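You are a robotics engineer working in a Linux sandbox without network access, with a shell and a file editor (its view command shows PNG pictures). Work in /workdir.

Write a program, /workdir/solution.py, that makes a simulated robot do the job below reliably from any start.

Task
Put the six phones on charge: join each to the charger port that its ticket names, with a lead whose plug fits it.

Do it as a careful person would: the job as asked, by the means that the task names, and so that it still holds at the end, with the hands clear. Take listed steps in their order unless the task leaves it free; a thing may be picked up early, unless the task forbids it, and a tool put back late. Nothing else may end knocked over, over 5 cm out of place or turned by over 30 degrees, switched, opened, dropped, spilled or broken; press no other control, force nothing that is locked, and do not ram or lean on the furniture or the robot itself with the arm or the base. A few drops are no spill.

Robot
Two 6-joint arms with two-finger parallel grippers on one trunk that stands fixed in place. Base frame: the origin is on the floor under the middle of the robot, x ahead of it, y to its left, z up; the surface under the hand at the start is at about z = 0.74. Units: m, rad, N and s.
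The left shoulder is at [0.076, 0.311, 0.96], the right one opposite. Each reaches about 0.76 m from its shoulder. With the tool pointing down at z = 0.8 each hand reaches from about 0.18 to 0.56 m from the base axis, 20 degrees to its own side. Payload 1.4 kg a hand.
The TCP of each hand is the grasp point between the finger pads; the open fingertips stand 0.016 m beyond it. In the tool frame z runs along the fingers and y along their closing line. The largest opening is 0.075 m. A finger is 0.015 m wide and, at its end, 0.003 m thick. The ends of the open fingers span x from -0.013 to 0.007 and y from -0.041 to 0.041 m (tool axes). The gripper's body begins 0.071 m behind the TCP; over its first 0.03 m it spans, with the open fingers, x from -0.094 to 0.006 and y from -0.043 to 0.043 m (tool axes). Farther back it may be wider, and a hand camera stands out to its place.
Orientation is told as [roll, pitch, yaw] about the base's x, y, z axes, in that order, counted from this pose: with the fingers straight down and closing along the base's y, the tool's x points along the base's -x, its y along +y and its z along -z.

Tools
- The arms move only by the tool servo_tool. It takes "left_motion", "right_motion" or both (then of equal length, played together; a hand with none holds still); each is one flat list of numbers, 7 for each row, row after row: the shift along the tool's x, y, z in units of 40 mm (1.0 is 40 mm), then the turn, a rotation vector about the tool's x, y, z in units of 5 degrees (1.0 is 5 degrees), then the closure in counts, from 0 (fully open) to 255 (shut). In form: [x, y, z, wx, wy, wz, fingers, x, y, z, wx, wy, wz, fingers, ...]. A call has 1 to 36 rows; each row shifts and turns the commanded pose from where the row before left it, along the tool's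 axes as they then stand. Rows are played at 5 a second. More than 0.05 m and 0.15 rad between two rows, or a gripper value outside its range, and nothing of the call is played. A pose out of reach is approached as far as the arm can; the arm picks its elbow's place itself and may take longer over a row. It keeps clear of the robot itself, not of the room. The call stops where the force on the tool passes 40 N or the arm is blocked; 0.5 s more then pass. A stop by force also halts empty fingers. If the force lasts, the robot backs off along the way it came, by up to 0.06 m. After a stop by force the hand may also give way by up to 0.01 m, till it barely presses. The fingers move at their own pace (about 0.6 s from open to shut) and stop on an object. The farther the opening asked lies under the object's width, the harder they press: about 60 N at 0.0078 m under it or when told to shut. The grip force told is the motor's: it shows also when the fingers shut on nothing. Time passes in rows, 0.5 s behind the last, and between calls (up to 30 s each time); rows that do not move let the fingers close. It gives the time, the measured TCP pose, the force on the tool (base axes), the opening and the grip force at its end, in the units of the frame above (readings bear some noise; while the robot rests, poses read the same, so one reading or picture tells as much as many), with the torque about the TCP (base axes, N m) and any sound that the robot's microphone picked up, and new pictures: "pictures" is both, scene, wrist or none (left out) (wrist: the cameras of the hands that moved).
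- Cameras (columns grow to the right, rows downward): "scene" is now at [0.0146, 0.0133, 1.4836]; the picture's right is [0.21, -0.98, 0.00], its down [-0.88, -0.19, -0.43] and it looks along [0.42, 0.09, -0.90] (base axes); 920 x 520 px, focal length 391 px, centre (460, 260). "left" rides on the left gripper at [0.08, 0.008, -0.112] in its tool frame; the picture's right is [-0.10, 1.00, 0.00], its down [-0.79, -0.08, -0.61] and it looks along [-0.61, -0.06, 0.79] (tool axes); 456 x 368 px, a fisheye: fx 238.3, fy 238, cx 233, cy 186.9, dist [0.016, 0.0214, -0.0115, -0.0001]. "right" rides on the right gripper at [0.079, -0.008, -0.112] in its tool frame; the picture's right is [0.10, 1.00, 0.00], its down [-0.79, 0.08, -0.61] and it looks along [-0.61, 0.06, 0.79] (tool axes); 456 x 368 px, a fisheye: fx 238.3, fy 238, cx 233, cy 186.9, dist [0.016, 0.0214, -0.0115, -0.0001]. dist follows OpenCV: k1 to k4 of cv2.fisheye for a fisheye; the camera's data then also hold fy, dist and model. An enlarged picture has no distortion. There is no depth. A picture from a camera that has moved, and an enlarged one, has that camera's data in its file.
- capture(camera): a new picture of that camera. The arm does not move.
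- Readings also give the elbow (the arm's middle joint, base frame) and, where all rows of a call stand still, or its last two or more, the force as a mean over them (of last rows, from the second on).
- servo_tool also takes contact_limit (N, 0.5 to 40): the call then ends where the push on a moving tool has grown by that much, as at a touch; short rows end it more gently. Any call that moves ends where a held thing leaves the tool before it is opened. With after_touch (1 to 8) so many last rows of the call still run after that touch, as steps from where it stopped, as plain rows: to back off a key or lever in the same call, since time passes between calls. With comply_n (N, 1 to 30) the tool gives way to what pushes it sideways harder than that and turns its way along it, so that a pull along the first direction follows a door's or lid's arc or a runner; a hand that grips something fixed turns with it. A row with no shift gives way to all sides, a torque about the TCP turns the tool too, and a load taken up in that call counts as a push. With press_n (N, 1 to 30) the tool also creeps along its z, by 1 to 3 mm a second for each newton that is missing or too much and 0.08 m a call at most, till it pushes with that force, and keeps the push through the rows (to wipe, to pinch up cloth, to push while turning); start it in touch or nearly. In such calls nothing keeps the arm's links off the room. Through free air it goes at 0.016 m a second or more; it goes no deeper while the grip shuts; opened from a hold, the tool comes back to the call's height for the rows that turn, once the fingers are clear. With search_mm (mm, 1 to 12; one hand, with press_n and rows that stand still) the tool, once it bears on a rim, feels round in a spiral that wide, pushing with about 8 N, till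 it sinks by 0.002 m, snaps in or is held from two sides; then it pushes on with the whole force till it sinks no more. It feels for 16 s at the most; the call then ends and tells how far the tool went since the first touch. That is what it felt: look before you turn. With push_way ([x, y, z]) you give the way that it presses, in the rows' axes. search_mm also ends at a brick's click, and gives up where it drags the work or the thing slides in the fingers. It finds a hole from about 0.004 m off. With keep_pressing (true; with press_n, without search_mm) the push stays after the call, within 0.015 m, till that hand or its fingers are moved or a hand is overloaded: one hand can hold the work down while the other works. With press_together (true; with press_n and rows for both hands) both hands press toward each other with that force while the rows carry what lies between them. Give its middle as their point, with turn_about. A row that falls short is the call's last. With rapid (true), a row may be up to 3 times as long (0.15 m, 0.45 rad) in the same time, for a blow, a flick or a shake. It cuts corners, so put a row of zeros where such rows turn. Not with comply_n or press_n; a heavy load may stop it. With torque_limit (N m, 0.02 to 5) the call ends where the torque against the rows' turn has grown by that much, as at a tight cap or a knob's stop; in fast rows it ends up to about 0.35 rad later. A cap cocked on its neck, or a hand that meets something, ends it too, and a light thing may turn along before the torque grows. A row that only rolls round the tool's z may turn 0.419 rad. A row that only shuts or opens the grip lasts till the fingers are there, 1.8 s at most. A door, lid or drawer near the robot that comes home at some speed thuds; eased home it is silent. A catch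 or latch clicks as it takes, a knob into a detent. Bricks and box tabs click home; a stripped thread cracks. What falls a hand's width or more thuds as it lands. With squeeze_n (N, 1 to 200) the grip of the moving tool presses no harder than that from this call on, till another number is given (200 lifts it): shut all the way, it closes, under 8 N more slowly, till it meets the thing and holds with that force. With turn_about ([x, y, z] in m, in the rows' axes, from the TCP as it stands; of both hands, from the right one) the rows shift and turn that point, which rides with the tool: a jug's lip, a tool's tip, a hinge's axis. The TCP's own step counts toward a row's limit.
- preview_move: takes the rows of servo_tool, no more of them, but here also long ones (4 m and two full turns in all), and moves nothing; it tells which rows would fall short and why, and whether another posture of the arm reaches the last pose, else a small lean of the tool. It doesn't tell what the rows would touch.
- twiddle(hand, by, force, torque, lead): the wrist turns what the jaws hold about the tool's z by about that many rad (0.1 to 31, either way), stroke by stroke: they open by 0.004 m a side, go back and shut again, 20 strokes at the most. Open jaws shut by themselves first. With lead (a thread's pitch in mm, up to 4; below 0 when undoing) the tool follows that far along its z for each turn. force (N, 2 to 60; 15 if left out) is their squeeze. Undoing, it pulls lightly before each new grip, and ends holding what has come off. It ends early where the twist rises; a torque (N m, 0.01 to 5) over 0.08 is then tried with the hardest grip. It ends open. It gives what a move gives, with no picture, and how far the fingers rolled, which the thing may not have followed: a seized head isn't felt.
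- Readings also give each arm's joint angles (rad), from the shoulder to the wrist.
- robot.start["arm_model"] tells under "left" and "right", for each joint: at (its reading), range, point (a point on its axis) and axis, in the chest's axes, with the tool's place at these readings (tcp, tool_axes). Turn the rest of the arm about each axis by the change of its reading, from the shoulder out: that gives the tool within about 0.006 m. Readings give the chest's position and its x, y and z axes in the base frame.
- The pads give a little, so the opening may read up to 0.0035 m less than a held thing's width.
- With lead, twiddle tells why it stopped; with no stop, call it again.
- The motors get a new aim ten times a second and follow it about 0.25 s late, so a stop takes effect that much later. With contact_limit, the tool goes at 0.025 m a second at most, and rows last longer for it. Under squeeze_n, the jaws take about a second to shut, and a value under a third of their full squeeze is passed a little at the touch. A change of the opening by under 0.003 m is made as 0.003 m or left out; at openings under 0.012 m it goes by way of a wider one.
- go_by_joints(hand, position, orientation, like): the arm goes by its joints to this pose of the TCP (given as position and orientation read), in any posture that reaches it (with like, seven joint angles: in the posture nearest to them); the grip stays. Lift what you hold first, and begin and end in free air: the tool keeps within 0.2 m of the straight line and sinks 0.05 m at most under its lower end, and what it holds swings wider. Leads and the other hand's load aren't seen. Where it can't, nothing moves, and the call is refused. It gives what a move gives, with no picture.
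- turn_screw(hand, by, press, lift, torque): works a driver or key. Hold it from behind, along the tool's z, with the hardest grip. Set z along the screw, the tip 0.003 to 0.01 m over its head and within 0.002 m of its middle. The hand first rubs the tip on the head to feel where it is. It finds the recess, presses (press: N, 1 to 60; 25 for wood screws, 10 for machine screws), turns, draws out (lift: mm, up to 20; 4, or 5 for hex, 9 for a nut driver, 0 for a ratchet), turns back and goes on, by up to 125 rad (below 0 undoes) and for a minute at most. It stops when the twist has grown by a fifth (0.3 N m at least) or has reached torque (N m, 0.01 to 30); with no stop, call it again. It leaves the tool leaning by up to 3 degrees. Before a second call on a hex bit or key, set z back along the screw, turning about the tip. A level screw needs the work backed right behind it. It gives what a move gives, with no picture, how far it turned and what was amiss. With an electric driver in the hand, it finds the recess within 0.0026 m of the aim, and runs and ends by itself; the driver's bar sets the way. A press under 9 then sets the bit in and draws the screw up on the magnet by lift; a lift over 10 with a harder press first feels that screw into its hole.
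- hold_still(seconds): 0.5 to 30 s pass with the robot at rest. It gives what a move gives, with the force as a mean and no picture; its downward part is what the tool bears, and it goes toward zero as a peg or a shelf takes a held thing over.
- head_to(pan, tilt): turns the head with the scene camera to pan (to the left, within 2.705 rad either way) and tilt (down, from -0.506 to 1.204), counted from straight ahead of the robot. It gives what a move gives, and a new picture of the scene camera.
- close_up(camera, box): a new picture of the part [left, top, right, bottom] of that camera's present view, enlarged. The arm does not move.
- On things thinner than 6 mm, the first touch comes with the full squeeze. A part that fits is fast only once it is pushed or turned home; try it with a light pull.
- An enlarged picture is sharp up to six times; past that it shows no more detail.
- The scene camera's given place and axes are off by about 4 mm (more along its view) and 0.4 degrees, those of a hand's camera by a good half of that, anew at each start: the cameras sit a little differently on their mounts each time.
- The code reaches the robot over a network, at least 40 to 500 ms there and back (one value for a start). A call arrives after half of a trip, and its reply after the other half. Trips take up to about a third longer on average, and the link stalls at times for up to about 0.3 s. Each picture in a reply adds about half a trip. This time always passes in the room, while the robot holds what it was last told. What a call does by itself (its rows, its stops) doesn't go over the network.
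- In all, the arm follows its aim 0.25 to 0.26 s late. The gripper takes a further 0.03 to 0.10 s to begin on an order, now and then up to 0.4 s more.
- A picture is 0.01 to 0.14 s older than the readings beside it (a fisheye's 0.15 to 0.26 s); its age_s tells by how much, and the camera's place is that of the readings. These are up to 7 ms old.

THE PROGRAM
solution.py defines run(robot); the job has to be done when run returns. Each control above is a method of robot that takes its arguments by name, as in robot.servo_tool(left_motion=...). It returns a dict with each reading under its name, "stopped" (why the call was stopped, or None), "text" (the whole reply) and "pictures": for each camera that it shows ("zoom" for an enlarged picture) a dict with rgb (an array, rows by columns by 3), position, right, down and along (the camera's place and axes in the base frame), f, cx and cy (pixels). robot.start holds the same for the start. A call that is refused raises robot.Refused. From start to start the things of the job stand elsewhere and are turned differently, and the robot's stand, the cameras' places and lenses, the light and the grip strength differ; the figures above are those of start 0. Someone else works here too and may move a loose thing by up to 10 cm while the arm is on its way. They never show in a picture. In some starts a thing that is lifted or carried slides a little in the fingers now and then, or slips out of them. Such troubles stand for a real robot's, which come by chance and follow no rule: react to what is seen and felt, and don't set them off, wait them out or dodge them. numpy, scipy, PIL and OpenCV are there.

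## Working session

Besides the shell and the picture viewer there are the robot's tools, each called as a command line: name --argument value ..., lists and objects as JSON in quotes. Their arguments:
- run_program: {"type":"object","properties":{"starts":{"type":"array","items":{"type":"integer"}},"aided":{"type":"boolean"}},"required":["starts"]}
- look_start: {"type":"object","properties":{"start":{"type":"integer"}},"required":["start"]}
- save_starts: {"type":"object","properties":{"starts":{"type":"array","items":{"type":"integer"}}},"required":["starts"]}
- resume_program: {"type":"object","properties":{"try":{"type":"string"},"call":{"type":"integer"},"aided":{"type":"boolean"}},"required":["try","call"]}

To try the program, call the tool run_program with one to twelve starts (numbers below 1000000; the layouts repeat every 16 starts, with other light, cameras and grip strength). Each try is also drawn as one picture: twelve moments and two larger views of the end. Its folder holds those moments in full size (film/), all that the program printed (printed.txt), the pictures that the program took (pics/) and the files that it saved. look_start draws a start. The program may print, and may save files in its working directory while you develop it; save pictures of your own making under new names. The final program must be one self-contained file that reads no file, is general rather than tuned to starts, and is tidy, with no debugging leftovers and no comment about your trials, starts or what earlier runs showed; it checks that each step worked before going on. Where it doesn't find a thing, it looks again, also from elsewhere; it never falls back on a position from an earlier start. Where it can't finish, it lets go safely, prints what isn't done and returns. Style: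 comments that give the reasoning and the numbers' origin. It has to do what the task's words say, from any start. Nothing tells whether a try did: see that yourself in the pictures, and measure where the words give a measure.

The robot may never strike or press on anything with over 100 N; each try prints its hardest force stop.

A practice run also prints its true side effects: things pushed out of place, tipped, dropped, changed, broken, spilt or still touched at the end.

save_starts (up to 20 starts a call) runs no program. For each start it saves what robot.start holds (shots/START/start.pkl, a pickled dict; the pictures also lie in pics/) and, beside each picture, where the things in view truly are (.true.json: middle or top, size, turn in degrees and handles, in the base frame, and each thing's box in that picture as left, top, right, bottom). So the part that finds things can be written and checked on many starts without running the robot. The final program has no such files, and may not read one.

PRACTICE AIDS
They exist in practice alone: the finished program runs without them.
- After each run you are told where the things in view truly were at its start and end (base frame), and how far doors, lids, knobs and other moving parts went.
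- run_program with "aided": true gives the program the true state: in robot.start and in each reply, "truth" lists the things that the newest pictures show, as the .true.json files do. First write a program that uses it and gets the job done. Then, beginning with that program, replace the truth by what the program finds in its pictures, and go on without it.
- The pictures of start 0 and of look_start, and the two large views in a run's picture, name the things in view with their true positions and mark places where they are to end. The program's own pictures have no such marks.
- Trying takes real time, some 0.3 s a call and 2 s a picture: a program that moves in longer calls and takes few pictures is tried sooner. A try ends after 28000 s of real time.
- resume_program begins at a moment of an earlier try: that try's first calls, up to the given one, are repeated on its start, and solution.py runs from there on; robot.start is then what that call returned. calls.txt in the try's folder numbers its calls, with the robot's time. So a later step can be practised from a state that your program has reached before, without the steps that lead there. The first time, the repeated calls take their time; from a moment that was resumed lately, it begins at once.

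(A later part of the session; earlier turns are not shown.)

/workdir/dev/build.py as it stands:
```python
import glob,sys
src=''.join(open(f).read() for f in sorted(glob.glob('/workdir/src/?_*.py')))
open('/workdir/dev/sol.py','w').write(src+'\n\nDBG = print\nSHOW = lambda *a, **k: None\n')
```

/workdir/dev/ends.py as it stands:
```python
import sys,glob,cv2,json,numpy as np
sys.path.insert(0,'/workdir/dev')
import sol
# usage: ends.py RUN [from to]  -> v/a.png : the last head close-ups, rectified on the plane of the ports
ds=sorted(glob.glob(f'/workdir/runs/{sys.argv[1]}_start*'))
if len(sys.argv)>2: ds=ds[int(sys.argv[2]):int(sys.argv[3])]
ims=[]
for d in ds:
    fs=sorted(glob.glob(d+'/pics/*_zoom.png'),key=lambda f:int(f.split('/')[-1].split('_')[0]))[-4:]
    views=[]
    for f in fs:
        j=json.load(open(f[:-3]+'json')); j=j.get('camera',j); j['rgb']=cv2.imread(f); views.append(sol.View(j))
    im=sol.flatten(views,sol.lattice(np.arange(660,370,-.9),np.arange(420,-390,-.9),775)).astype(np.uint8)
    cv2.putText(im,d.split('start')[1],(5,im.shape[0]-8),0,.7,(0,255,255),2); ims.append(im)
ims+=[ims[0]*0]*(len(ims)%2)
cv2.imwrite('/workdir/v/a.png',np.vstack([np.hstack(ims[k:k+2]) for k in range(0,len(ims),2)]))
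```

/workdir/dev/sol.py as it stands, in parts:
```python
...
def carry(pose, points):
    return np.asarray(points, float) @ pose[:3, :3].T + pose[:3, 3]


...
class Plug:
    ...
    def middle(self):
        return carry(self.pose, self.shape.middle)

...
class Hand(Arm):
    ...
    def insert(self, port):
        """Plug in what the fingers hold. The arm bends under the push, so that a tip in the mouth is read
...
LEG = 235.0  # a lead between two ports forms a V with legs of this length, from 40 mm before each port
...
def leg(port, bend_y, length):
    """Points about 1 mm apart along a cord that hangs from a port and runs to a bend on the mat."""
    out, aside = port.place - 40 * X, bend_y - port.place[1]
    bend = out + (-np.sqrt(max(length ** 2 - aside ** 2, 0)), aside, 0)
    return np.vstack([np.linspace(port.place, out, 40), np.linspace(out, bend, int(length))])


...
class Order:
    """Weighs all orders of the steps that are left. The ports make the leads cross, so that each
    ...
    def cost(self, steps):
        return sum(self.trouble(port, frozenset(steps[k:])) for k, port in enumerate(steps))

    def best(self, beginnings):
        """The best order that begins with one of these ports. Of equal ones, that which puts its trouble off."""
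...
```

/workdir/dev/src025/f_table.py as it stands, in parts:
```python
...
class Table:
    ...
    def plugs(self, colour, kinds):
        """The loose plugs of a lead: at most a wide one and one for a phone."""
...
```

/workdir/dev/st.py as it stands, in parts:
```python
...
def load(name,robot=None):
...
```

```bash
cd /workdir && cat > dev/o2.py <<'E'
import sys,pickle; sys.path.insert(0,'/workdir/dev')
import sol as M, st, numpy as np, glob
from sol import *
M.DBG=M.SHOW=lambda *a:None
def code(p): c={'black':'k','brown':'b'}.get(p.colour,p.colour[0]); return c.upper() if p.kind=='wide' else c
def variant(k,k2=0):
    class O(Order):
        def course(self,colour,loose):
            ends=self.leads[colour]
            if loose and not all((port in loose) == (port in self.plugs) for port in ends):
                (free,),(fast,)=loose,set(ends)-loose
                y0=carry(self.plugs[free].pose,-280*X)[1]; y=self.plugs[free].middle[1]
                b=fast.place[1]+k*(y0-fast.place[1])
                return leg(fast,y+np.clip(b-y,-150,150),LEG)
            return super().course(colour,loose)
    return O
for L in sys.argv[1:]:
    job=st.load('first'+L); plugs=job.plugs; o=Order(job.table,job.leads,job.looped,plugs); base=o.best(list(plugs)); s=f'{L:>2} '+''.join(code(plugs[p]) for p in base)+' %.1f'%o.cost(base)
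    for k in (0.15,0.3):
        v=variant(k)(job.table,job.leads,job.looped,plugs); b=v.best(list(plugs)); s+=' | '+''.join(code(plugs[p]) for p in b)+' %.1f (old plan %.1f)'%(v.cost(b),v.cost(base))
    print(s,flush=True)
E
(python3 dev/o2.py 0 1 2 3 4 5 6 7 > /tmp/a & python3 dev/o2.py 8 9 10 11 12 13 14 15 > /tmp/b; wait); cat /tmp/a /tmp/b
```

```text
 0 WBYywbPpKtTk 10.3 | WBYywbPpKtTk 10.3 (old plan 10.3) | WBYywbPpKtTk 10.7 (old plan 10.7)
 1 WwPpYBybtTKk 8.4 | WwPpYBybtTKk 8.4 (old plan 8.4) | WwPpYBybtTKk 8.4 (old plan 8.4)
 2 pWwPTktKBYby 6.2 | pWwPTktKBYby 6.4 (old plan 6.4) | wPpWTktKBYby 6.5 (old plan 6.6)
 3 TktwPpWKBYyb 10.5 | TktwPpWKBYyb 10.5 (old plan 10.5) | ktTwPpWKBYyb 10.2 (old plan 10.7)
 4 tpPKTkWBwYby 7.1 | tpPKTkWBwYby 7.6 (old plan 7.6) | TtpPWBwYbyKk 8.2 (old plan 9.4)
 5 tpWBwPTYybKk 6.9 | tpWBwPTYybKk 7.1 (old plan 7.1) | wtpWPTKkBYyb 7.1 (old plan 9.1)
 6 bpWBwktPTKYy 13.0 | ktPTpKWBwYby 13.4 (old plan 15.3) | ktPTpKWBwYby 13.5 (old plan 16.4)
 7 WwkTPtpKBYyb 15.3 | WwTPpktKBYyb 14.6 (old plan 15.2) | WwTPpktKBYyb 13.9 (old plan 15.1)
 8 pWBwPYybTktK 8.4 | pWBwPYybTktK 8.6 (old plan 8.6) | pWBwPYybTktK 8.9 (old plan 8.9)
 9 pWBwYybPTtKk 15.3 | pWBwYybPTtKk 16.0 (old plan 16.0) | PpTtWBwYybKk 16.2 (old plan 17.2)
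10 wpPWKTtkYybB 10.7 | wpPWKtTkYybB 10.8 (old plan 10.8) | wpPWKtTkYybB 10.8 (old plan 11.3)
11 WBwbPpktTKYy 8.9 | WBwbPpktTKYy 8.8 (old plan 8.8) | WBwbPpktTKYy 8.8 (old plan 8.8)
12 PtpkKTWwbBYy 10.5 | PtpkTKWwbBYy 10.6 (old plan 10.6) | PtpkTKWwbBYy 10.7 (old plan 10.7)
13 PTtWpBybwYKk 14.0 | tpPTWBybwYKk 14.6 (old plan 15.4) | tpPTyWbBwYKk 14.6 (old plan 18.9)
14 PWpwBYbytTKk 5.3 | wpWPBYbytTKk 5.5 (old plan 5.7) | wpWPBYbytTKk 5.5 (old plan 7.7)
15 PWpwBYbyKtTk 6.6 | PWpwBYbyKtTk 6.7 (old plan 6.7) | PWpwBYbyKtTk 6.8 (old plan 6.8)
```

```bash
cd /workdir && cat dev/resume2.py; cat dev/resume2.txt; sed -n '810,814p' runs/081_start561/calls.txt
```

```text
"""Resume in the middle of a step: dev/resume2.txt holds STATE CALL LIMIT; the record is replayed from the state to the call."""
import sys; sys.path.insert(0,'/workdir/dev')
import sol,st,dbg,rec
class Enough(Exception): pass
def run(robot):
    def when(name,until):
        L=open('/workdir/runs/'+name.split('_')[0].replace('s','_start')+'/calls.txt').read().split('\n')
        return float(L[int(until)-1].split()[1])
    name,until,limit=min((l.split() for l in open('/workdir/dev/resume2.txt') if l.strip()),key=lambda l:abs(when(*l[:2])-robot.start['time'])); until,limit=int(until),int(limit)
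    run,n=name.split('_'); past=rec.Replay('/workdir/runs/'+run.replace('s','_start')); past.n=int(n); live=rec.Rec(robot)
    class Both:
        Refused=robot.Refused
        @property
        def n(s): return past.n+live.n
        @property
        def last(s): return live.last if live.n else past.last
        def __getattr__(s,k): return getattr(past if past.n<until else live,k)
    both=Both(); dbg.install(both,log=open('log.txt','w')); job=st.load(name,both); job.laid_out=set(job.head.station.phones)
    attempt=job.attempt; count=[0]
    def limited(*a):
        count[0]+=1
        if count[0]>limit: raise Enough
        attempt(*a)
    job.attempt=limited
    try: job.work()
    except Enough: pass
    sol.DBG('DONE',len(job.head.station.filled()))
069s377_590 626 2
065s345_616 675 2
810 1303.9 s servo_tool
811 1305.3 s servo_tool
812 1306.9 s go_by_joints
813 1307.2 s close_up
814 1307.7 s close_up
```

```bash
cd /workdir && echo "081s561_812 812 14" > dev/resume2.txt && sed -i 's/; job.laid_out=set(job.head.station.phones)//' dev/resume2.py && cp dev/resume2.py solution.py
```

```text
(no output)
```

resume_program --try "081_start561" --call 812

```text
start 561: the program ran to its end; ended at 1875 s after 392 calls; force stops 0; side effects: none; picture: runs/082_start561/film.png
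truly, at the start (base frame, m): white lead middle [0.309, 0.044, 0.742]; white wide plug middle [0.45, 0.021, 0.744], turned -108.0 degrees; white small plug middle [0.438, -0.019, 0.744], turned -108.0 degrees; black lead middle [0.308, 0.218, 0.742]; black wide plug middle [0.422, 0.305, 0.745], turned -64.0 degrees; black pin plug middle [0.446, 0.27, 0.744], turned -62.0 degrees; yellow lead middle [0.32, -0.236, 0.743]; yellow wide plug middle [0.461, -0.241, 0.744], turned -98.0 degrees; yellow small plug middle [0.458, -0.283, 0.744], turned -100.0 degrees; teal lead middle [0.297, 0.246, 0.743]; teal wide plug middle [0.438, 0.21, 0.745], turned -115.0 degrees; teal small plug middle [0.417, 0.169, 0.744], turned -111.0 degrees; pink lead middle [0.365, 0.107, 0.743]; pink wide plug middle [0.494, 0.176, 0.744], turned -94.0 degrees; pink small plug middle [0.492, 0.134, 0.744], turned -94.0 degrees; brown lead middle [0.295, -0.193, 0.742]
truly, at the end (base frame, m): white lead middle [0.426, -0.024, 0.751]; white wide plug middle [0.53, 0.104, 0.772], turned -89.0 degrees; white small plug middle [0.531, -0.146, 0.772], turned -91.0 degrees; black lead middle [0.439, 0.123, 0.76]; black wide plug middle [0.53, 0.003, 0.772], turned -90.0 degrees; black pin plug middle [0.462, 0.156, 0.746], turned -85.0 degrees; yellow lead middle [0.399, -0.132, 0.752]; yellow wide plug middle [0.531, -0.031, 0.772], turned -90.0 degrees; yellow small plug middle [0.532, -0.234, 0.772], turned -90.0 degrees; teal lead middle [0.461, 0.188, 0.756]; teal wide plug middle [0.53, 0.071, 0.772], turned 89.0 degrees; teal small plug middle [0.531, 0.36, 0.772], turned -90.0 degrees; pink lead middle [0.434, 0.062, 0.752]; pink wide plug middle [0.53, -0.065, 0.772], turned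 -91.0 degrees; pink small plug middle [0.531, 0.186, 0.772], turned -92.0 degrees; brown lead middle [0.43, -0.144, 0.755]
```

```bash
cd /workdir && grep -E 'MOVE|SETBACK|NOTE (tow [lr]|lost|regrip|again)' runs/082_start561/log.txt | cut -c1-200 | head -70; cp -r src src_082
```

```text
[816] NOTE lost charger port 2 teal wide plug
[816] MOVE black wide plug reseat charger port 4 ['right']
[836] MOVE teal wide plug [-71.  66.] 177 charger port 2 ['l', 'r'] q0.97 land -27 slide 30 room 3 REVERSED 
[866] MOVE teal wide plug [-147.  101.] 69 charger port 2 ['r'] q1.19 land 0 slide 28 room -1  
[866] NOTE tow right [-155.   76.] [-21. -40.] -3 
[882] MOVE teal wide plug [-167.   71.] 80 charger port 2 ['r'] q0.96 land -3 slide 17 room 5  
[929] NOTE again left (array([-69., 163.]), 2, 0.85) (array([-88., 177.]), 49, 0.78)
[938] NOTE again right (array([-69., 163.]), 2, 0.85) (array([-88., 177.]), 49, 0.78) (array([-114.,  147.]), 32, 0.77)
[938] MOVE black pin plug [-69. 163.] 2 phone 2 from the left ['l'] q0.85 land -12 slide 33 room 2  
[942] SETBACK the black pin plug is not where it was seen
[958] NOTE again left (array([-69.,  14.]), -139, 0.74) (array([-94., 171.]), 48, 0.73)
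[967] NOTE again right (array([-69.,  14.]), -139, 0.74) (array([-94., 171.]), 48, 0.73) (array([-114.,  147.]), 33, 0.89)
[967] MOVE black pin plug [-114.  147.] 33 phone 2 from the left ['l', 'r'] q0.89 land 0 slide 28 room 3  
[971] SETBACK the black pin plug is not where it was seen
[987] NOTE again left (array([-69.,  14.]), -138, 0.71) (array([-94., 170.]), 49, 0.72)
[996] NOTE again right (array([-69.,  14.]), -138, 0.71) (array([-94., 170.]), 49, 0.72) (array([-168.,  121.]), -146, 0.78)
[996] MOVE black pin plug [-168.  121.] -146 phone 2 from the left ['l'] q0.78 land 18 slide 0 room 7  HOLD0/14
[996] NOTE tow left [-126.  145.] [-10.  79.] -2 DANGLE
[1004] SETBACK the fingers did not close on one cord
[1020] NOTE again left (array([-69.,  14.]), -138, 0.7) (array([-93., 172.]), 45, 0.74)
[1029] NOTE again right (array([-69.,  14.]), -138, 0.7) (array([-93., 172.]), 45, 0.74) (array([-99., 157.]), 44, 0.72)
[1029] MOVE black pin plug [-93. 172.] 45 phone 2 from the left ['l'] q0.74 land 0 slide 37 room -2  
[1029] NOTE tow left [-119.  146.] [-35. -72.] 2 
[1037] SETBACK the fingers did not close on one cord
[1053] NOTE again left (array([-83., 169.]), 66, 0.8) (array([-135.,  134.]), -142, 0.69)
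[1062] NOTE again right (array([-83., 169.]), 66, 0.8) (array([-135.,  134.]), -142, 0.69) (array([-91., 166.]), 40, 0.85)
[1062] MOVE black pin plug [-91. 166.] 40 phone 2 from the left ['l'] q0.85 land -39 slide 55 room 7  
[1073] SETBACK the fingers closed on something else than the black pin plug
[1090] NOTE again left (array([-118.,  131.]), -124, 0.8) (array([-126.,  119.]), -128, 1.31)
[1090] MOVE black pin plug [-126.  119.] -128 phone 2 from the left ['l'] q1.31 land 0 slide 13 room 7  HOLD0/14
[1090] NOTE tow left [-40. 132.] [-44.   8.] -17 DANGLE
[1106] MOVE black pin plug [-73. 157.] 40 phone 2 from the left ['l'] q1.02 land -42 slide 57 room 3  
[1106] NOTE tow left [-110.  135.] [-43. -13.] 19 
[1122] MOVE black pin plug [-88. 153.] 42 phone 2 from the left ['l', 'r'] q1.13 land 0 slide 36 room -2  
[1131] SETBACK the fingers closed on something else than the black pin plug
[1148] NOTE again left (array([-100.,  138.]), 47, 0.75) (array([-74., 150.]), 63, 0.94)
[1157] NOTE again right (array([-100.,  138.]), 47, 0.75) (array([-74., 150.]), 63, 0.94) (array([-108.,  126.]), 12, 0.81)
[1157] MOVE black pin plug [-74. 150.] 63 phone 2 from the left ['l'] q0.94 land -3 slide 26 room -1  
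[1161] SETBACK the black pin plug is not where it was seen
[1177] NOTE again left (array([-109.,  129.]), 24, 0.82) (array([-71., 152.]), 55, 0.79)
[1186] NOTE again right (array([-109.,  129.]), 24, 0.82) (array([-71., 152.]), 55, 0.79) (array([-78., 143.]), 20, 0.68)
[1186] MOVE black pin plug [-109.  129.] 24 phone 2 from the left ['l', 'r'] q0.82 land 0 slide 26 room 2  
[1196] SETBACK the fingers closed on something else than the black pin plug
```

```bash
cd /workdir && python3 dev/build.py && python3 dev/final.py solution.py && wc -l solution.py && awk 'length>120' solution.py | head; python3 -m pyflakes solution.py 2>&1 | head; grep -n -i -E 'debug|trial|start [0-9]|run [0-9]|open\(|pickle|truth' solution.py | head
```

```text
2010 lines
2009 solution.py
python3.13: No module named pyflakes
```

run_program --starts '[578,579,580,581,582,583,584,585,586,587,588,589]' --aided false

```text
start 578: the program ran to its end; ended at 781 s after 498 calls; force stops 0; side effects: none; picture: runs/083_start578/film.png
truly, at the start (base frame, m): white lead middle [0.325, 0.043, 0.743]; white wide plug middle [0.465, 0.013, 0.744], turned -112.0 degrees; white small plug middle [0.451, -0.027, 0.744], turned -111.0 degrees; black lead middle [0.337, 0.402, 0.742]; black wide plug middle [0.468, 0.344, 0.744], turned -122.0 degrees; black pin plug middle [0.449, 0.306, 0.744], turned -122.0 degrees; yellow lead middle [0.273, -0.22, 0.742]; yellow wide plug middle [0.413, -0.247, 0.744], turned -110.0 degrees; yellow small plug middle [0.4, -0.287, 0.744], turned -110.0 degrees; teal lead middle [0.313, 0.187, 0.742]; teal wide plug middle [0.45, 0.231, 0.744], turned -81.0 degrees; teal small plug middle [0.457, 0.189, 0.744], turned -81.0 degrees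; pink lead middle [0.311, 0.113, 0.743]; pink wide plug middle [0.456, 0.128, 0.744], turned -91.0 degrees; pink small plug middle [0.45, 0.088, 0.744], turned -92.0 degrees; brown lead middle [0.337, -0.193, 0.742]
truly, at the end (base frame, m): white lead middle [0.411, -0.022, 0.75]; white wide plug middle [0.531, 0.105, 0.772], turned -90.0 degrees; white small plug middle [0.531, -0.146, 0.772], turned -90.0 degrees; black lead middle [0.427, 0.139, 0.753]; black wide plug middle [0.53, 0.003, 0.771], turned -90.0 degrees; black pin plug middle [0.535, 0.272, 0.772], turned -90.0 degrees; yellow lead middle [0.399, -0.129, 0.752]; yellow wide plug middle [0.531, -0.031, 0.772], turned -90.0 degrees; yellow small plug middle [0.531, -0.234, 0.771], turned -90.0 degrees; teal lead middle [0.433, 0.213, 0.753]; teal wide plug middle [0.531, 0.071, 0.772], turned -90.0 degrees; teal small plug middle [0.531, 0.36, 0.772], turned -90.0 degrees; pink lead middle [0.434, 0.054, 0.754]; pink wide plug middle [0.53, -0.065, 0.772], turned -90.0 degrees; pink small plug middle [0.531, 0.186, 0.772], turned -88.0 degrees; brown lead middle [0.432, -0.137, 0.754]

start 579: the program ran to its end; ended at 742 s after 525 calls; force stops 0; side effects: none; picture: runs/083_start579/film.png
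truly, at the start (base frame, m): white lead middle [0.354, 0.02, 0.744]; white wide plug middle [0.498, -0.008, 0.744], turned -109.0 degrees; white small plug middle [0.477, -0.046, 0.744], turned -106.0 degrees; black lead middle [0.358, 0.369, 0.742]; black wide plug middle [0.498, 0.394, 0.744], turned -88.0 degrees; black pin plug middle [0.504, 0.352, 0.744], turned -88.0 degrees; yellow lead middle [0.301, -0.305, 0.742]; yellow wide plug middle [0.407, -0.209, 0.744], turned -56.0 degrees; yellow small plug middle [0.431, -0.244, 0.744], turned -56.0 degrees; teal lead middle [0.331, 0.234, 0.742]; teal wide plug middle [0.469, 0.198, 0.744], turned -113.0 degrees; teal small plug middle [0.453, 0.159, 0.744], turned -113.0 degrees; pink lead middle [0.296, 0.034, 0.743]; pink wide plug middle [0.428, 0.087, 0.744], turned -77.0 degrees; pink small plug middle [0.44, 0.049, 0.744], turned -76.0 degrees; brown lead middle [0.261, -0.032, 0.742]
truly, at the end (base frame, m): white lead middle [0.412, -0.034, 0.751]; white wide plug middle [0.531, 0.105, 0.772], turned -90.0 degrees; white small plug middle [0.531, -0.146, 0.772], turned -90.0 degrees; black lead middle [0.427, 0.14, 0.752]; black wide plug middle [0.53, 0.003, 0.772], turned -90.0 degrees; black pin plug middle [0.535, 0.272, 0.772], turned -90.0 degrees; yellow lead middle [0.399, -0.134, 0.752]; yellow wide plug middle [0.531, -0.031, 0.772], turned -90.0 degrees; yellow small plug middle [0.531, -0.234, 0.772], turned -90.0 degrees; teal lead middle [0.434, 0.215, 0.752]; teal wide plug middle [0.531, 0.071, 0.772], turned -90.0 degrees; teal small plug middle [0.532, 0.36, 0.772], turned -90.0 degrees; pink lead middle [0.438, 0.047, 0.753]; pink wide plug middle [0.53, -0.065, 0.772],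 turned -90.0 degrees; pink small plug middle [0.531, 0.186, 0.772], turned -89.0 degrees; brown lead middle [0.441, -0.117, 0.758]

start 580: the program ran to its end; ended at 801 s after 496 calls; force stops 0; side effects: none; picture: runs/083_start580/film.png
truly, at the start (base frame, m): white lead middle [0.309, -0.064, 0.742]; white wide plug middle [0.451, -0.047, 0.744], turned -92.0 degrees; white small plug middle [0.45, -0.089, 0.744], turned -92.0 degrees; black lead middle [0.337, 0.281, 0.742]; black wide plug middle [0.479, 0.293, 0.744], turned -94.0 degrees; black pin plug middle [0.481, 0.25, 0.744], turned -94.0 degrees; yellow lead middle [0.315, -0.32, 0.742]; yellow wide plug middle [0.453, -0.284, 0.744], turned -84.0 degrees; yellow small plug middle [0.458, -0.326, 0.744], turned -84.0 degrees; teal lead middle [0.362, 0.137, 0.742]; teal wide plug middle [0.483, 0.213, 0.744], turned -66.0 degrees; teal small plug middle [0.501, 0.175, 0.744], turned -66.0 degrees; pink lead middle [0.294, 0.036, 0.742]; pink wide plug middle [0.434, 0.066, 0.744], turned -87.0 degrees; pink small plug middle [0.437, 0.024, 0.744], turned -87.0 degrees; brown lead middle [0.372, -0.169, 0.742]
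truly, at the end (base frame, m): white lead middle [0.406, -0.018, 0.751]; white wide plug middle [0.531, 0.105, 0.772], turned -90.0 degrees; white small plug middle [0.531, -0.146, 0.772], turned -90.0 degrees; black lead middle [0.436, 0.141, 0.754]; black wide plug middle [0.53, 0.003, 0.772], turned -90.0 degrees; black pin plug middle [0.536, 0.272, 0.772], turned -90.0 degrees; yellow lead middle [0.399, -0.13, 0.752]; yellow wide plug middle [0.531, -0.031, 0.772], turned -90.0 degrees; yellow small plug middle [0.531, -0.234, 0.772], turned -90.0 degrees; teal lead middle [0.439, 0.207, 0.756]; teal wide plug middle [0.53, 0.071, 0.772], turned -90.0 degrees; teal small plug middle [0.532, 0.36, 0.772], turned -89.0 degrees; pink lead middle [0.424, 0.06, 0.752]; pink wide plug middle [0.53, -0.065, 0.772], turned -90.0 degrees; pink small plug middle [0.531, 0.186, 0.772], turned -90.0 degrees; brown lead middle [0.43, -0.141, 0.753]

start 581: the program ran to its end; ended at 912 s after 509 calls; force stops 0; side effects: none; picture: runs/083_start581/film.png
truly, at the start (base frame, m): white lead middle [0.296, 0.008, 0.742]; white wide plug middle [0.438, 0.022, 0.744], turned -93.0 degrees; white small plug middle [0.437, -0.02, 0.744], turned -93.0 degrees; black lead middle [0.298, 0.276, 0.742]; black wide plug middle [0.415, 0.358, 0.744], turned -65.0 degrees; black pin plug middle [0.438, 0.322, 0.744], turned -63.0 degrees; yellow lead middle [0.318, -0.215, 0.743]; yellow wide plug middle [0.454, -0.248, 0.744], turned -109.0 degrees; yellow small plug middle [0.445, -0.29, 0.744], turned -114.0 degrees; teal lead middle [0.376, 0.253, 0.743]; teal wide plug middle [0.517, 0.234, 0.744], turned -103.0 degrees; teal small plug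 middle [0.509, 0.193, 0.744], turned -108.0 degrees; pink lead middle [0.333, 0.159, 0.742]; pink wide plug middle [0.474, 0.131, 0.744], turned -110.0 degrees; pink small plug middle [0.46, 0.091, 0.744], turned -110.0 degrees; brown lead middle [0.278, -0.153, 0.742]
truly, at the end (base frame, m): white lead middle [0.406, -0.019, 0.75]; white wide plug middle [0.531, 0.105, 0.772], turned -90.0 degrees; white small plug middle [0.531, -0.146, 0.772], turned -90.0 degrees; black lead middle [0.428, 0.144, 0.756]; black wide plug middle [0.53, 0.003, 0.772], turned -90.0 degrees; black pin plug middle [0.535, 0.272, 0.772], turned -90.0 degrees; yellow lead middle [0.4, -0.131, 0.752]; yellow wide plug middle [0.531, -0.031, 0.772], turned -90.0 degrees; yellow small plug middle [0.531, -0.234, 0.772], turned -90.0 degrees; teal lead middle [0.456, 0.211, 0.754]; teal wide plug middle [0.53, 0.071, 0.772], turned -90.0 degrees; teal small plug middle [0.532, 0.36, 0.772], turned -90.0 degrees; pink lead middle [0.423, 0.061, 0.753]; pink wide plug middle [0.53, -0.065, 0.772], turned -90.0 degrees; pink small plug middle [0.531, 0.186, 0.772], turned -89.0 degrees; brown lead middle [0.429, -0.138, 0.755]

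start 582: the program ran to its end; ended at 1326 s after 675 calls; force stops 0; side effects: none; picture: runs/083_start582/film.png
truly, at the start (base frame, m): white lead middle [0.354, -0.001, 0.743]; white wide plug middle [0.491, -0.037, 0.744], turned -112.0 degrees; white small plug middle [0.478, -0.077, 0.744], turned -113.0 degrees; black lead middle [0.359, 0.327, 0.742]; black wide plug middle [0.495, 0.371, 0.744], turned -80.0 degrees; black pin plug middle [0.507, 0.33, 0.744], turned -80.0 degrees; yellow lead middle [0.278, -0.307, 0.742]; yellow wide plug middle [0.396, -0.226, 0.744], turned -64.0 degrees; yellow small plug middle [0.415, -0.263, 0.744], turned -64.0 degrees; teal lead middle [0.362, 0.175, 0.742]; teal wide plug middle [0.488, 0.185, 0.744], turned -66.0 degrees; teal small plug middle [0.506, 0.147, 0.744], turned -67.0 degrees; pink lead middle [0.332, 0.044, 0.743]; pink wide plug middle [0.45, 0.126, 0.744], turned -66.0 degrees; pink small plug middle [0.468, 0.088, 0.744], turned -64.0 degrees; brown lead middle [0.324, -0.142, 0.742]
truly, at the end (base frame, m): white lead middle [0.421, 0.013, 0.751]; white wide plug middle [0.531, 0.105, 0.772], turned -90.0 degrees; white small plug middle [0.531, -0.145, 0.772], turned -91.0 degrees; black lead middle [0.43, 0.141, 0.755]; black wide plug middle [0.531, 0.003, 0.772], turned -90.0 degrees; black pin plug middle [0.535, 0.272, 0.772], turned -90.0 degrees; yellow lead middle [0.415, -0.133, 0.754]; yellow wide plug middle [0.531, -0.031, 0.772], turned -90.0 degrees; yellow small plug middle [0.531, -0.234, 0.772], turned 90.0 degrees; teal lead middle [0.464, 0.201, 0.759]; teal wide plug middle [0.53, 0.071, 0.772], turned -90.0 degrees; teal small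 plug middle [0.531, 0.359, 0.772], turned -89.0 degrees; pink lead middle [0.439, 0.051, 0.754]; pink wide plug middle [0.53, -0.065, 0.772], turned -91.0 degrees; pink small plug middle [0.531, 0.187, 0.772], turned -92.0 degrees; brown lead middle [0.429, -0.144, 0.752]

start 583: the program ran to its end; ended at 732 s after 501 calls; force stops 0; side effects: none; picture: runs/083_start583/film.png
truly, at the start (base frame, m): white lead middle [0.324, 0.064, 0.744]; white wide plug middle [0.455, 0.006, 0.744], turned -122.0 degrees; white small plug middle [0.433, -0.029, 0.744], turned -123.0 degrees; black lead middle [0.297, 0.249, 0.742]; black wide plug middle [0.414, 0.332, 0.744], turned -63.0 degrees; black pin plug middle [0.437, 0.297, 0.744], turned -63.0 degrees; yellow lead middle [0.317, -0.173, 0.743]; yellow wide plug middle [0.458, -0.207, 0.744], turned -112.0 degrees; yellow small plug middle [0.437, -0.247, 0.744], turned -108.0 degrees; teal lead middle [0.367, 0.109, 0.743]; teal wide plug middle [0.487, 0.187, 0.744], turned -67.0 degrees; teal small plug middle [0.505, 0.15, 0.744], turned -67.0 degrees; pink lead middle [0.311, 0.1, 0.745]; pink wide plug middle [0.447, 0.146, 0.744], turned -79.0 degrees; pink small plug middle [0.454, 0.104, 0.744], turned -78.0 degrees; brown lead middle [0.304, -0.196, 0.743]
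truly, at the end (base frame, m): white lead middle [0.454, -0.008, 0.756]; white wide plug middle [0.531, 0.105, 0.772], turned -90.0 degrees; white small plug middle [0.531, -0.146, 0.772], turned -90.0 degrees; black lead middle [0.425, 0.133, 0.755]; black wide plug middle [0.53, 0.003, 0.772], turned -90.0 degrees; black pin plug middle [0.535, 0.271, 0.772], turned -90.0 degrees; yellow lead middle [0.399, -0.134, 0.751]; yellow wide plug middle [0.531, -0.031, 0.772], turned -90.0 degrees; yellow small plug middle [0.531, -0.234, 0.772], turned -90.0 degrees; teal lead middle [0.472, 0.172, 0.753]; teal wide plug middle [0.531, 0.071, 0.772], turned -90.0 degrees; teal small plug middle [0.531, 0.36, 0.772], turned -90.0 degrees; pink lead middle [0.44, 0.055, 0.758]; pink wide plug middle [0.53, -0.065, 0.772], turned -90.0 degrees; pink small plug middle [0.532, 0.186, 0.772], turned -90.0 degrees; brown lead middle [0.43, -0.142, 0.753]

start 584: the program ran to its end; ended at 708 s after 499 calls; force stops 0; side effects: none; picture: runs/083_start584/film.png
truly, at the start (base frame, m): white lead middle [0.333, -0.013, 0.742]; white wide plug middle [0.473, 0.021, 0.744], turned -86.0 degrees; white small plug middle [0.476, -0.021, 0.744], turned -86.0 degrees; black lead middle [0.343, 0.351, 0.742]; black wide plug middle [0.483, 0.379, 0.744], turned -87.0 degrees; black pin plug middle [0.49, 0.337, 0.744], turned -87.0 degrees; yellow lead middle [0.378, -0.304, 0.742]; yellow wide plug middle [0.505, -0.237, 0.744], turned -71.0 degrees; yellow small plug middle [0.519, -0.277, 0.744], turned -71.0 degrees; teal lead middle [0.326, 0.212, 0.742]; teal wide plug middle [0.462, 0.256, 0.744], turned -81.0 degrees; teal small plug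 middle [0.47, 0.214, 0.744], turned -81.0 degrees; pink lead middle [0.332, 0.063, 0.742]; pink wide plug middle [0.463, 0.12, 0.744], turned -73.0 degrees; pink small plug middle [0.474, 0.079, 0.744], turned -71.0 degrees; brown lead middle [0.29, -0.102, 0.742]
truly, at the end (base frame, m): white lead middle [0.406, -0.024, 0.751]; white wide plug middle [0.531, 0.105, 0.772], turned -90.0 degrees; white small plug middle [0.531, -0.146, 0.772], turned -90.0 degrees; black lead middle [0.413, 0.153, 0.758]; black wide plug middle [0.53, 0.003, 0.772], turned -91.0 degrees; black pin plug middle [0.535, 0.272, 0.772], turned -90.0 degrees; yellow lead middle [0.399, -0.134, 0.752]; yellow wide plug middle [0.53, -0.031, 0.772], turned -90.0 degrees; yellow small plug middle [0.531, -0.233, 0.771], turned -90.0 degrees; teal lead middle [0.434, 0.212, 0.756]; teal wide plug middle [0.531, 0.071, 0.772], turned -90.0 degrees; teal small plug middle [0.532, 0.36, 0.771], turned -90.0 degrees; pink lead middle [0.422, 0.061, 0.754]; pink wide plug middle [0.53, -0.065, 0.772], turned -90.0 degrees; pink small plug middle [0.531, 0.186, 0.772], turned -89.0 degrees; brown lead middle [0.429, -0.142, 0.754]

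start 585: the program ran to its end; ended at 942 s after 648 calls; force stops 0; side effects: none; picture: runs/083_start585/film.png
truly, at the start (base frame, m): white lead middle [0.313, -0.098, 0.743]; white wide plug middle [0.433, -0.012, 0.744], turned -61.0 degrees; white small plug middle [0.448, -0.06, 0.744], turned -63.0 degrees; black lead middle [0.365, 0.314, 0.742]; black wide plug middle [0.492, 0.289, 0.744], turned -89.0 degrees; black pin plug middle [0.498, 0.247, 0.744], turned -89.0 degrees; yellow lead middle [0.369, -0.37, 0.742]; yellow wide plug middle [0.486, -0.287, 0.744], turned -63.0 degrees; yellow small plug middle [0.505, -0.325, 0.744], turned -63.0 degrees; teal lead middle [0.301, 0.261, 0.742]; teal wide plug middle [0.443, 0.248, 0.744], turned -104.0 degrees; teal small plug middle [0.434, 0.207, 0.744], turned -104.0 degrees; pink lead middle [0.345, 0.031, 0.742]; pink wide plug middle [0.454, 0.122, 0.744], turned -59.0 degrees; pink small plug middle [0.478, 0.087, 0.744], turned -59.0 degrees; brown lead middle [0.339, -0.085, 0.743]
truly, at the end (base frame, m): white lead middle [0.422, -0.048, 0.751]; white wide plug middle [0.531, 0.105, 0.772], turned -90.0 degrees; white small plug middle [0.531, -0.146, 0.772], turned -90.0 degrees; black lead middle [0.442, 0.152, 0.754]; black wide plug middle [0.53, 0.003, 0.772], turned -90.0 degrees; black pin plug middle [0.535, 0.272, 0.772], turned -90.0 degrees; yellow lead middle [0.421, -0.14, 0.755]; yellow wide plug middle [0.531, -0.031, 0.772], turned -90.0 degrees; yellow small plug middle [0.531, -0.234, 0.772], turned -90.0 degrees; teal lead middle [0.428, 0.213, 0.753]; teal wide plug middle [0.531, 0.071, 0.772], turned -90.0 degrees; teal small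 plug middle [0.531, 0.359, 0.772], turned -89.0 degrees; pink lead middle [0.424, 0.059, 0.752]; pink wide plug middle [0.53, -0.065, 0.772], turned -91.0 degrees; pink small plug middle [0.532, 0.186, 0.771], turned -90.0 degrees; brown lead middle [0.431, -0.131, 0.754]

start 586: the program ran to its end; ended at 803 s after 568 calls; force stops 0; side effects: none; picture: runs/083_start586/film.png
truly, at the start (base frame, m): white lead middle [0.346, 0.031, 0.743]; white wide plug middle [0.493, 0.008, 0.744], turned -97.0 degrees; white small plug middle [0.471, -0.022, 0.744], turned -103.0 degrees; black lead middle [0.35, 0.378, 0.742]; black wide plug middle [0.482, 0.322, 0.744], turned -121.0 degrees; black pin plug middle [0.464, 0.284, 0.744], turned -121.0 degrees; yellow lead middle [0.373, -0.31, 0.742]; yellow wide plug middle [0.505, -0.253, 0.744], turned -75.0 degrees; yellow small plug middle [0.516, -0.294, 0.744], turned -75.0 degrees; teal lead middle [0.278, 0.238, 0.742]; teal wide plug middle [0.412, 0.188, 0.744], turned -119.0 degrees; teal small plug middle [0.392, 0.151, 0.744], turned -119.0 degrees; pink lead middle [0.354, 0.07, 0.743]; pink wide plug middle [0.495, 0.093, 0.744], turned -89.0 degrees; pink small plug middle [0.497, 0.052, 0.744], turned -92.0 degrees; brown lead middle [0.356, -0.227, 0.742]
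truly, at the end (base frame, m): white lead middle [0.415, -0.01, 0.751]; white wide plug middle [0.531, 0.105, 0.772], turned -90.0 degrees; white small plug middle [0.531, -0.146, 0.772], turned -90.0 degrees; black lead middle [0.428, 0.134, 0.753]; black wide plug middle [0.531, 0.003, 0.772], turned -90.0 degrees; black pin plug middle [0.535, 0.272, 0.772], turned -90.0 degrees; yellow lead middle [0.401, -0.146, 0.751]; yellow wide plug middle [0.531, -0.031, 0.772], turned -90.0 degrees; yellow small plug middle [0.531, -0.234, 0.772], turned -90.0 degrees; teal lead middle [0.436, 0.214, 0.755]; teal wide plug middle [0.531, 0.071, 0.772], turned -90.0 degrees; teal small plug middle [0.532, 0.359, 0.772], turned -90.0 degrees; pink lead middle [0.432, 0.061, 0.753]; pink wide plug middle [0.53, -0.065, 0.772], turned -90.0 degrees; pink small plug middle [0.531, 0.186, 0.772], turned -90.0 degrees; brown lead middle [0.429, -0.143, 0.755]

start 587: the program ran to its end; ended at 886 s after 550 calls; force stops 0; side effects: none; picture: runs/083_start587/film.png
truly, at the start (base frame, m): white lead middle [0.324, -0.053, 0.742]; white wide plug middle [0.461, -0.001, 0.744], turned -79.0 degrees; white small plug middle [0.463, -0.041, 0.744], turned -81.0 degrees; black lead middle [0.351, 0.432, 0.742]; black wide plug middle [0.476, 0.364, 0.744], turned -127.0 degrees; black pin plug middle [0.455, 0.327, 0.744], turned -127.0 degrees; yellow lead middle [0.374, -0.27, 0.742]; yellow wide plug middle [0.505, -0.212, 0.744], turned -74.0 degrees; yellow small plug middle [0.517, -0.252, 0.744], turned -74.0 degrees; teal lead middle [0.298, 0.17, 0.742]; teal wide plug middle [0.433, 0.217, 0.744], turned -79.0 degrees; teal small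 plug middle [0.442, 0.176, 0.744], turned -79.0 degrees; pink lead middle [0.384, 0.128, 0.742]; pink wide plug middle [0.517, 0.176, 0.744], turned -116.0 degrees; pink small plug middle [0.499, 0.138, 0.744], turned -116.0 degrees; brown lead middle [0.308, -0.093, 0.744]
truly, at the end (base frame, m): white lead middle [0.405, -0.023, 0.751]; white wide plug middle [0.531, 0.105, 0.772], turned -90.0 degrees; white small plug middle [0.531, -0.146, 0.772], turned -90.0 degrees; black lead middle [0.416, 0.145, 0.762]; black wide plug middle [0.53, 0.003, 0.772], turned -91.0 degrees; black pin plug middle [0.535, 0.272, 0.772], turned 90.0 degrees; yellow lead middle [0.409, -0.154, 0.75]; yellow wide plug middle [0.53, -0.031, 0.772], turned -90.0 degrees; yellow small plug middle [0.531, -0.234, 0.772], turned -90.0 degrees; teal lead middle [0.435, 0.212, 0.756]; teal wide plug middle [0.531, 0.071, 0.772], turned -90.0 degrees; teal small plug middle [0.531, 0.36, 0.772], turned -90.0 degrees; pink lead middle [0.43, 0.054, 0.753]; pink wide plug middle [0.53, -0.065, 0.772], turned -90.0 degrees; pink small plug middle [0.531, 0.186, 0.772], turned -90.0 degrees; brown lead middle [0.431, -0.14, 0.752]

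start 588: the program ran to its end; ended at 906 s after 566 calls; force stops 0; side effects: none; picture: runs/083_start588/film.png
truly, at the start (base frame, m): white lead middle [0.379, -0.156, 0.743]; white wide plug middle [0.505, -0.099, 0.744], turned -72.0 degrees; white small plug middle [0.519, -0.139, 0.744], turned -72.0 degrees; black lead middle [0.33, 0.277, 0.742]; black wide plug middle [0.461, 0.33, 0.744], turned -77.0 degrees; black pin plug middle [0.478, 0.292, 0.744], turned -76.0 degrees; yellow lead middle [0.368, -0.276, 0.742]; yellow wide plug middle [0.487, -0.196, 0.744], turned -65.0 degrees; yellow small plug middle [0.506, -0.234, 0.744], turned -65.0 degrees; teal lead middle [0.335, 0.224, 0.743]; teal wide plug middle [0.477, 0.209, 0.744], turned -104.0 degrees; teal small plug middle [0.468, 0.168, 0.744], turned -105.0 degrees; pink lead middle [0.344, 0.103, 0.742]; pink wide plug middle [0.486, 0.116, 0.744], turned -93.0 degrees; pink small plug middle [0.485, 0.074, 0.744], turned -93.0 degrees; brown lead middle [0.293, -0.069, 0.742]
truly, at the end (base frame, m): white lead middle [0.404, -0.016, 0.752]; white wide plug middle [0.531, 0.105, 0.772], turned -90.0 degrees; white small plug middle [0.531, -0.146, 0.772], turned -90.0 degrees; black lead middle [0.418, 0.15, 0.76]; black wide plug middle [0.53, 0.003, 0.772], turned -91.0 degrees; black pin plug middle [0.535, 0.272, 0.772], turned -90.0 degrees; yellow lead middle [0.402, -0.136, 0.75]; yellow wide plug middle [0.531, -0.031, 0.772], turned -90.0 degrees; yellow small plug middle [0.531, -0.234, 0.772], turned -90.0 degrees; teal lead middle [0.434, 0.216, 0.755]; teal wide plug middle [0.53, 0.071, 0.772], turned -90.0 degrees; teal small plug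 middle [0.531, 0.36, 0.772], turned -90.0 degrees; pink lead middle [0.424, 0.059, 0.751]; pink wide plug middle [0.53, -0.065, 0.772], turned -90.0 degrees; pink small plug middle [0.531, 0.186, 0.772], turned -90.0 degrees; brown lead middle [0.43, -0.144, 0.755]

start 589: the program ran to its end; ended at 815 s after 502 calls; force stops 0; side effects: none; picture: runs/083_start589/film.png
truly, at the start (base frame, m): white lead middle [0.296, -0.05, 0.742]; white wide plug middle [0.435, -0.016, 0.744], turned -85.0 degrees; white small plug middle [0.439, -0.058, 0.744], turned -85.0 degrees; black lead middle [0.276, 0.336, 0.742]; black wide plug middle [0.409, 0.284, 0.744], turned -120.0 degrees; black pin plug middle [0.392, 0.245, 0.744], turned -120.0 degrees; yellow lead middle [0.376, -0.353, 0.742]; yellow wide plug middle [0.502, -0.285, 0.744], turned -71.0 degrees; yellow small plug middle [0.517, -0.325, 0.744], turned -71.0 degrees; teal lead middle [0.377, 0.2, 0.742]; teal wide plug middle [0.512, 0.248, 0.744], turned -79.0 degrees; teal small plug middle [0.52, 0.206, 0.744], turned -79.0 degrees; pink lead middle [0.319, 0.078, 0.742]; pink wide plug middle [0.462, 0.069, 0.744], turned -102.0 degrees; pink small plug middle [0.454, 0.028, 0.744], turned -102.0 degrees; brown lead middle [0.388, -0.228, 0.742]
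truly, at the end (base frame, m): white lead middle [0.406, -0.019, 0.752]; white wide plug middle [0.531, 0.105, 0.772], turned -90.0 degrees; white small plug middle [0.531, -0.146, 0.772], turned -90.0 degrees; black lead middle [0.426, 0.135, 0.755]; black wide plug middle [0.531, 0.003, 0.772], turned -90.0 degrees; black pin plug middle [0.535, 0.272, 0.772], turned -90.0 degrees; yellow lead middle [0.423, -0.141, 0.755]; yellow wide plug middle [0.53, -0.031, 0.772], turned -90.0 degrees; yellow small plug middle [0.531, -0.234, 0.772], turned -91.0 degrees; teal lead middle [0.435, 0.215, 0.753]; teal wide plug middle [0.531, 0.071, 0.772], turned -90.0 degrees; teal small plug middle [0.531, 0.36, 0.772], turned -90.0 degrees; pink lead middle [0.425, 0.06, 0.751]; pink wide plug middle [0.53, -0.065, 0.772], turned -90.0 degrees; pink small plug middle [0.531, 0.186, 0.772], turned -90.0 degrees; brown lead middle [0.431, -0.14, 0.756]
```

```bash
cd /workdir && cp solution.py solution_083.py && for d in runs/083_start*; do echo "$d: $(tail -n 4 $d/printed.txt | cut -c1-200 | tr '\n' '|')"; done; python3 dev/ends.py 083
```

```text
runs/083_start578: 
runs/083_start579: 
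runs/083_start580: 
runs/083_start581: 
runs/083_start582: 
runs/083_start583: 
runs/083_start584: 
runs/083_start585: 
runs/083_start586: 
runs/083_start587: 
runs/083_start588: 
runs/083_start589: 
```

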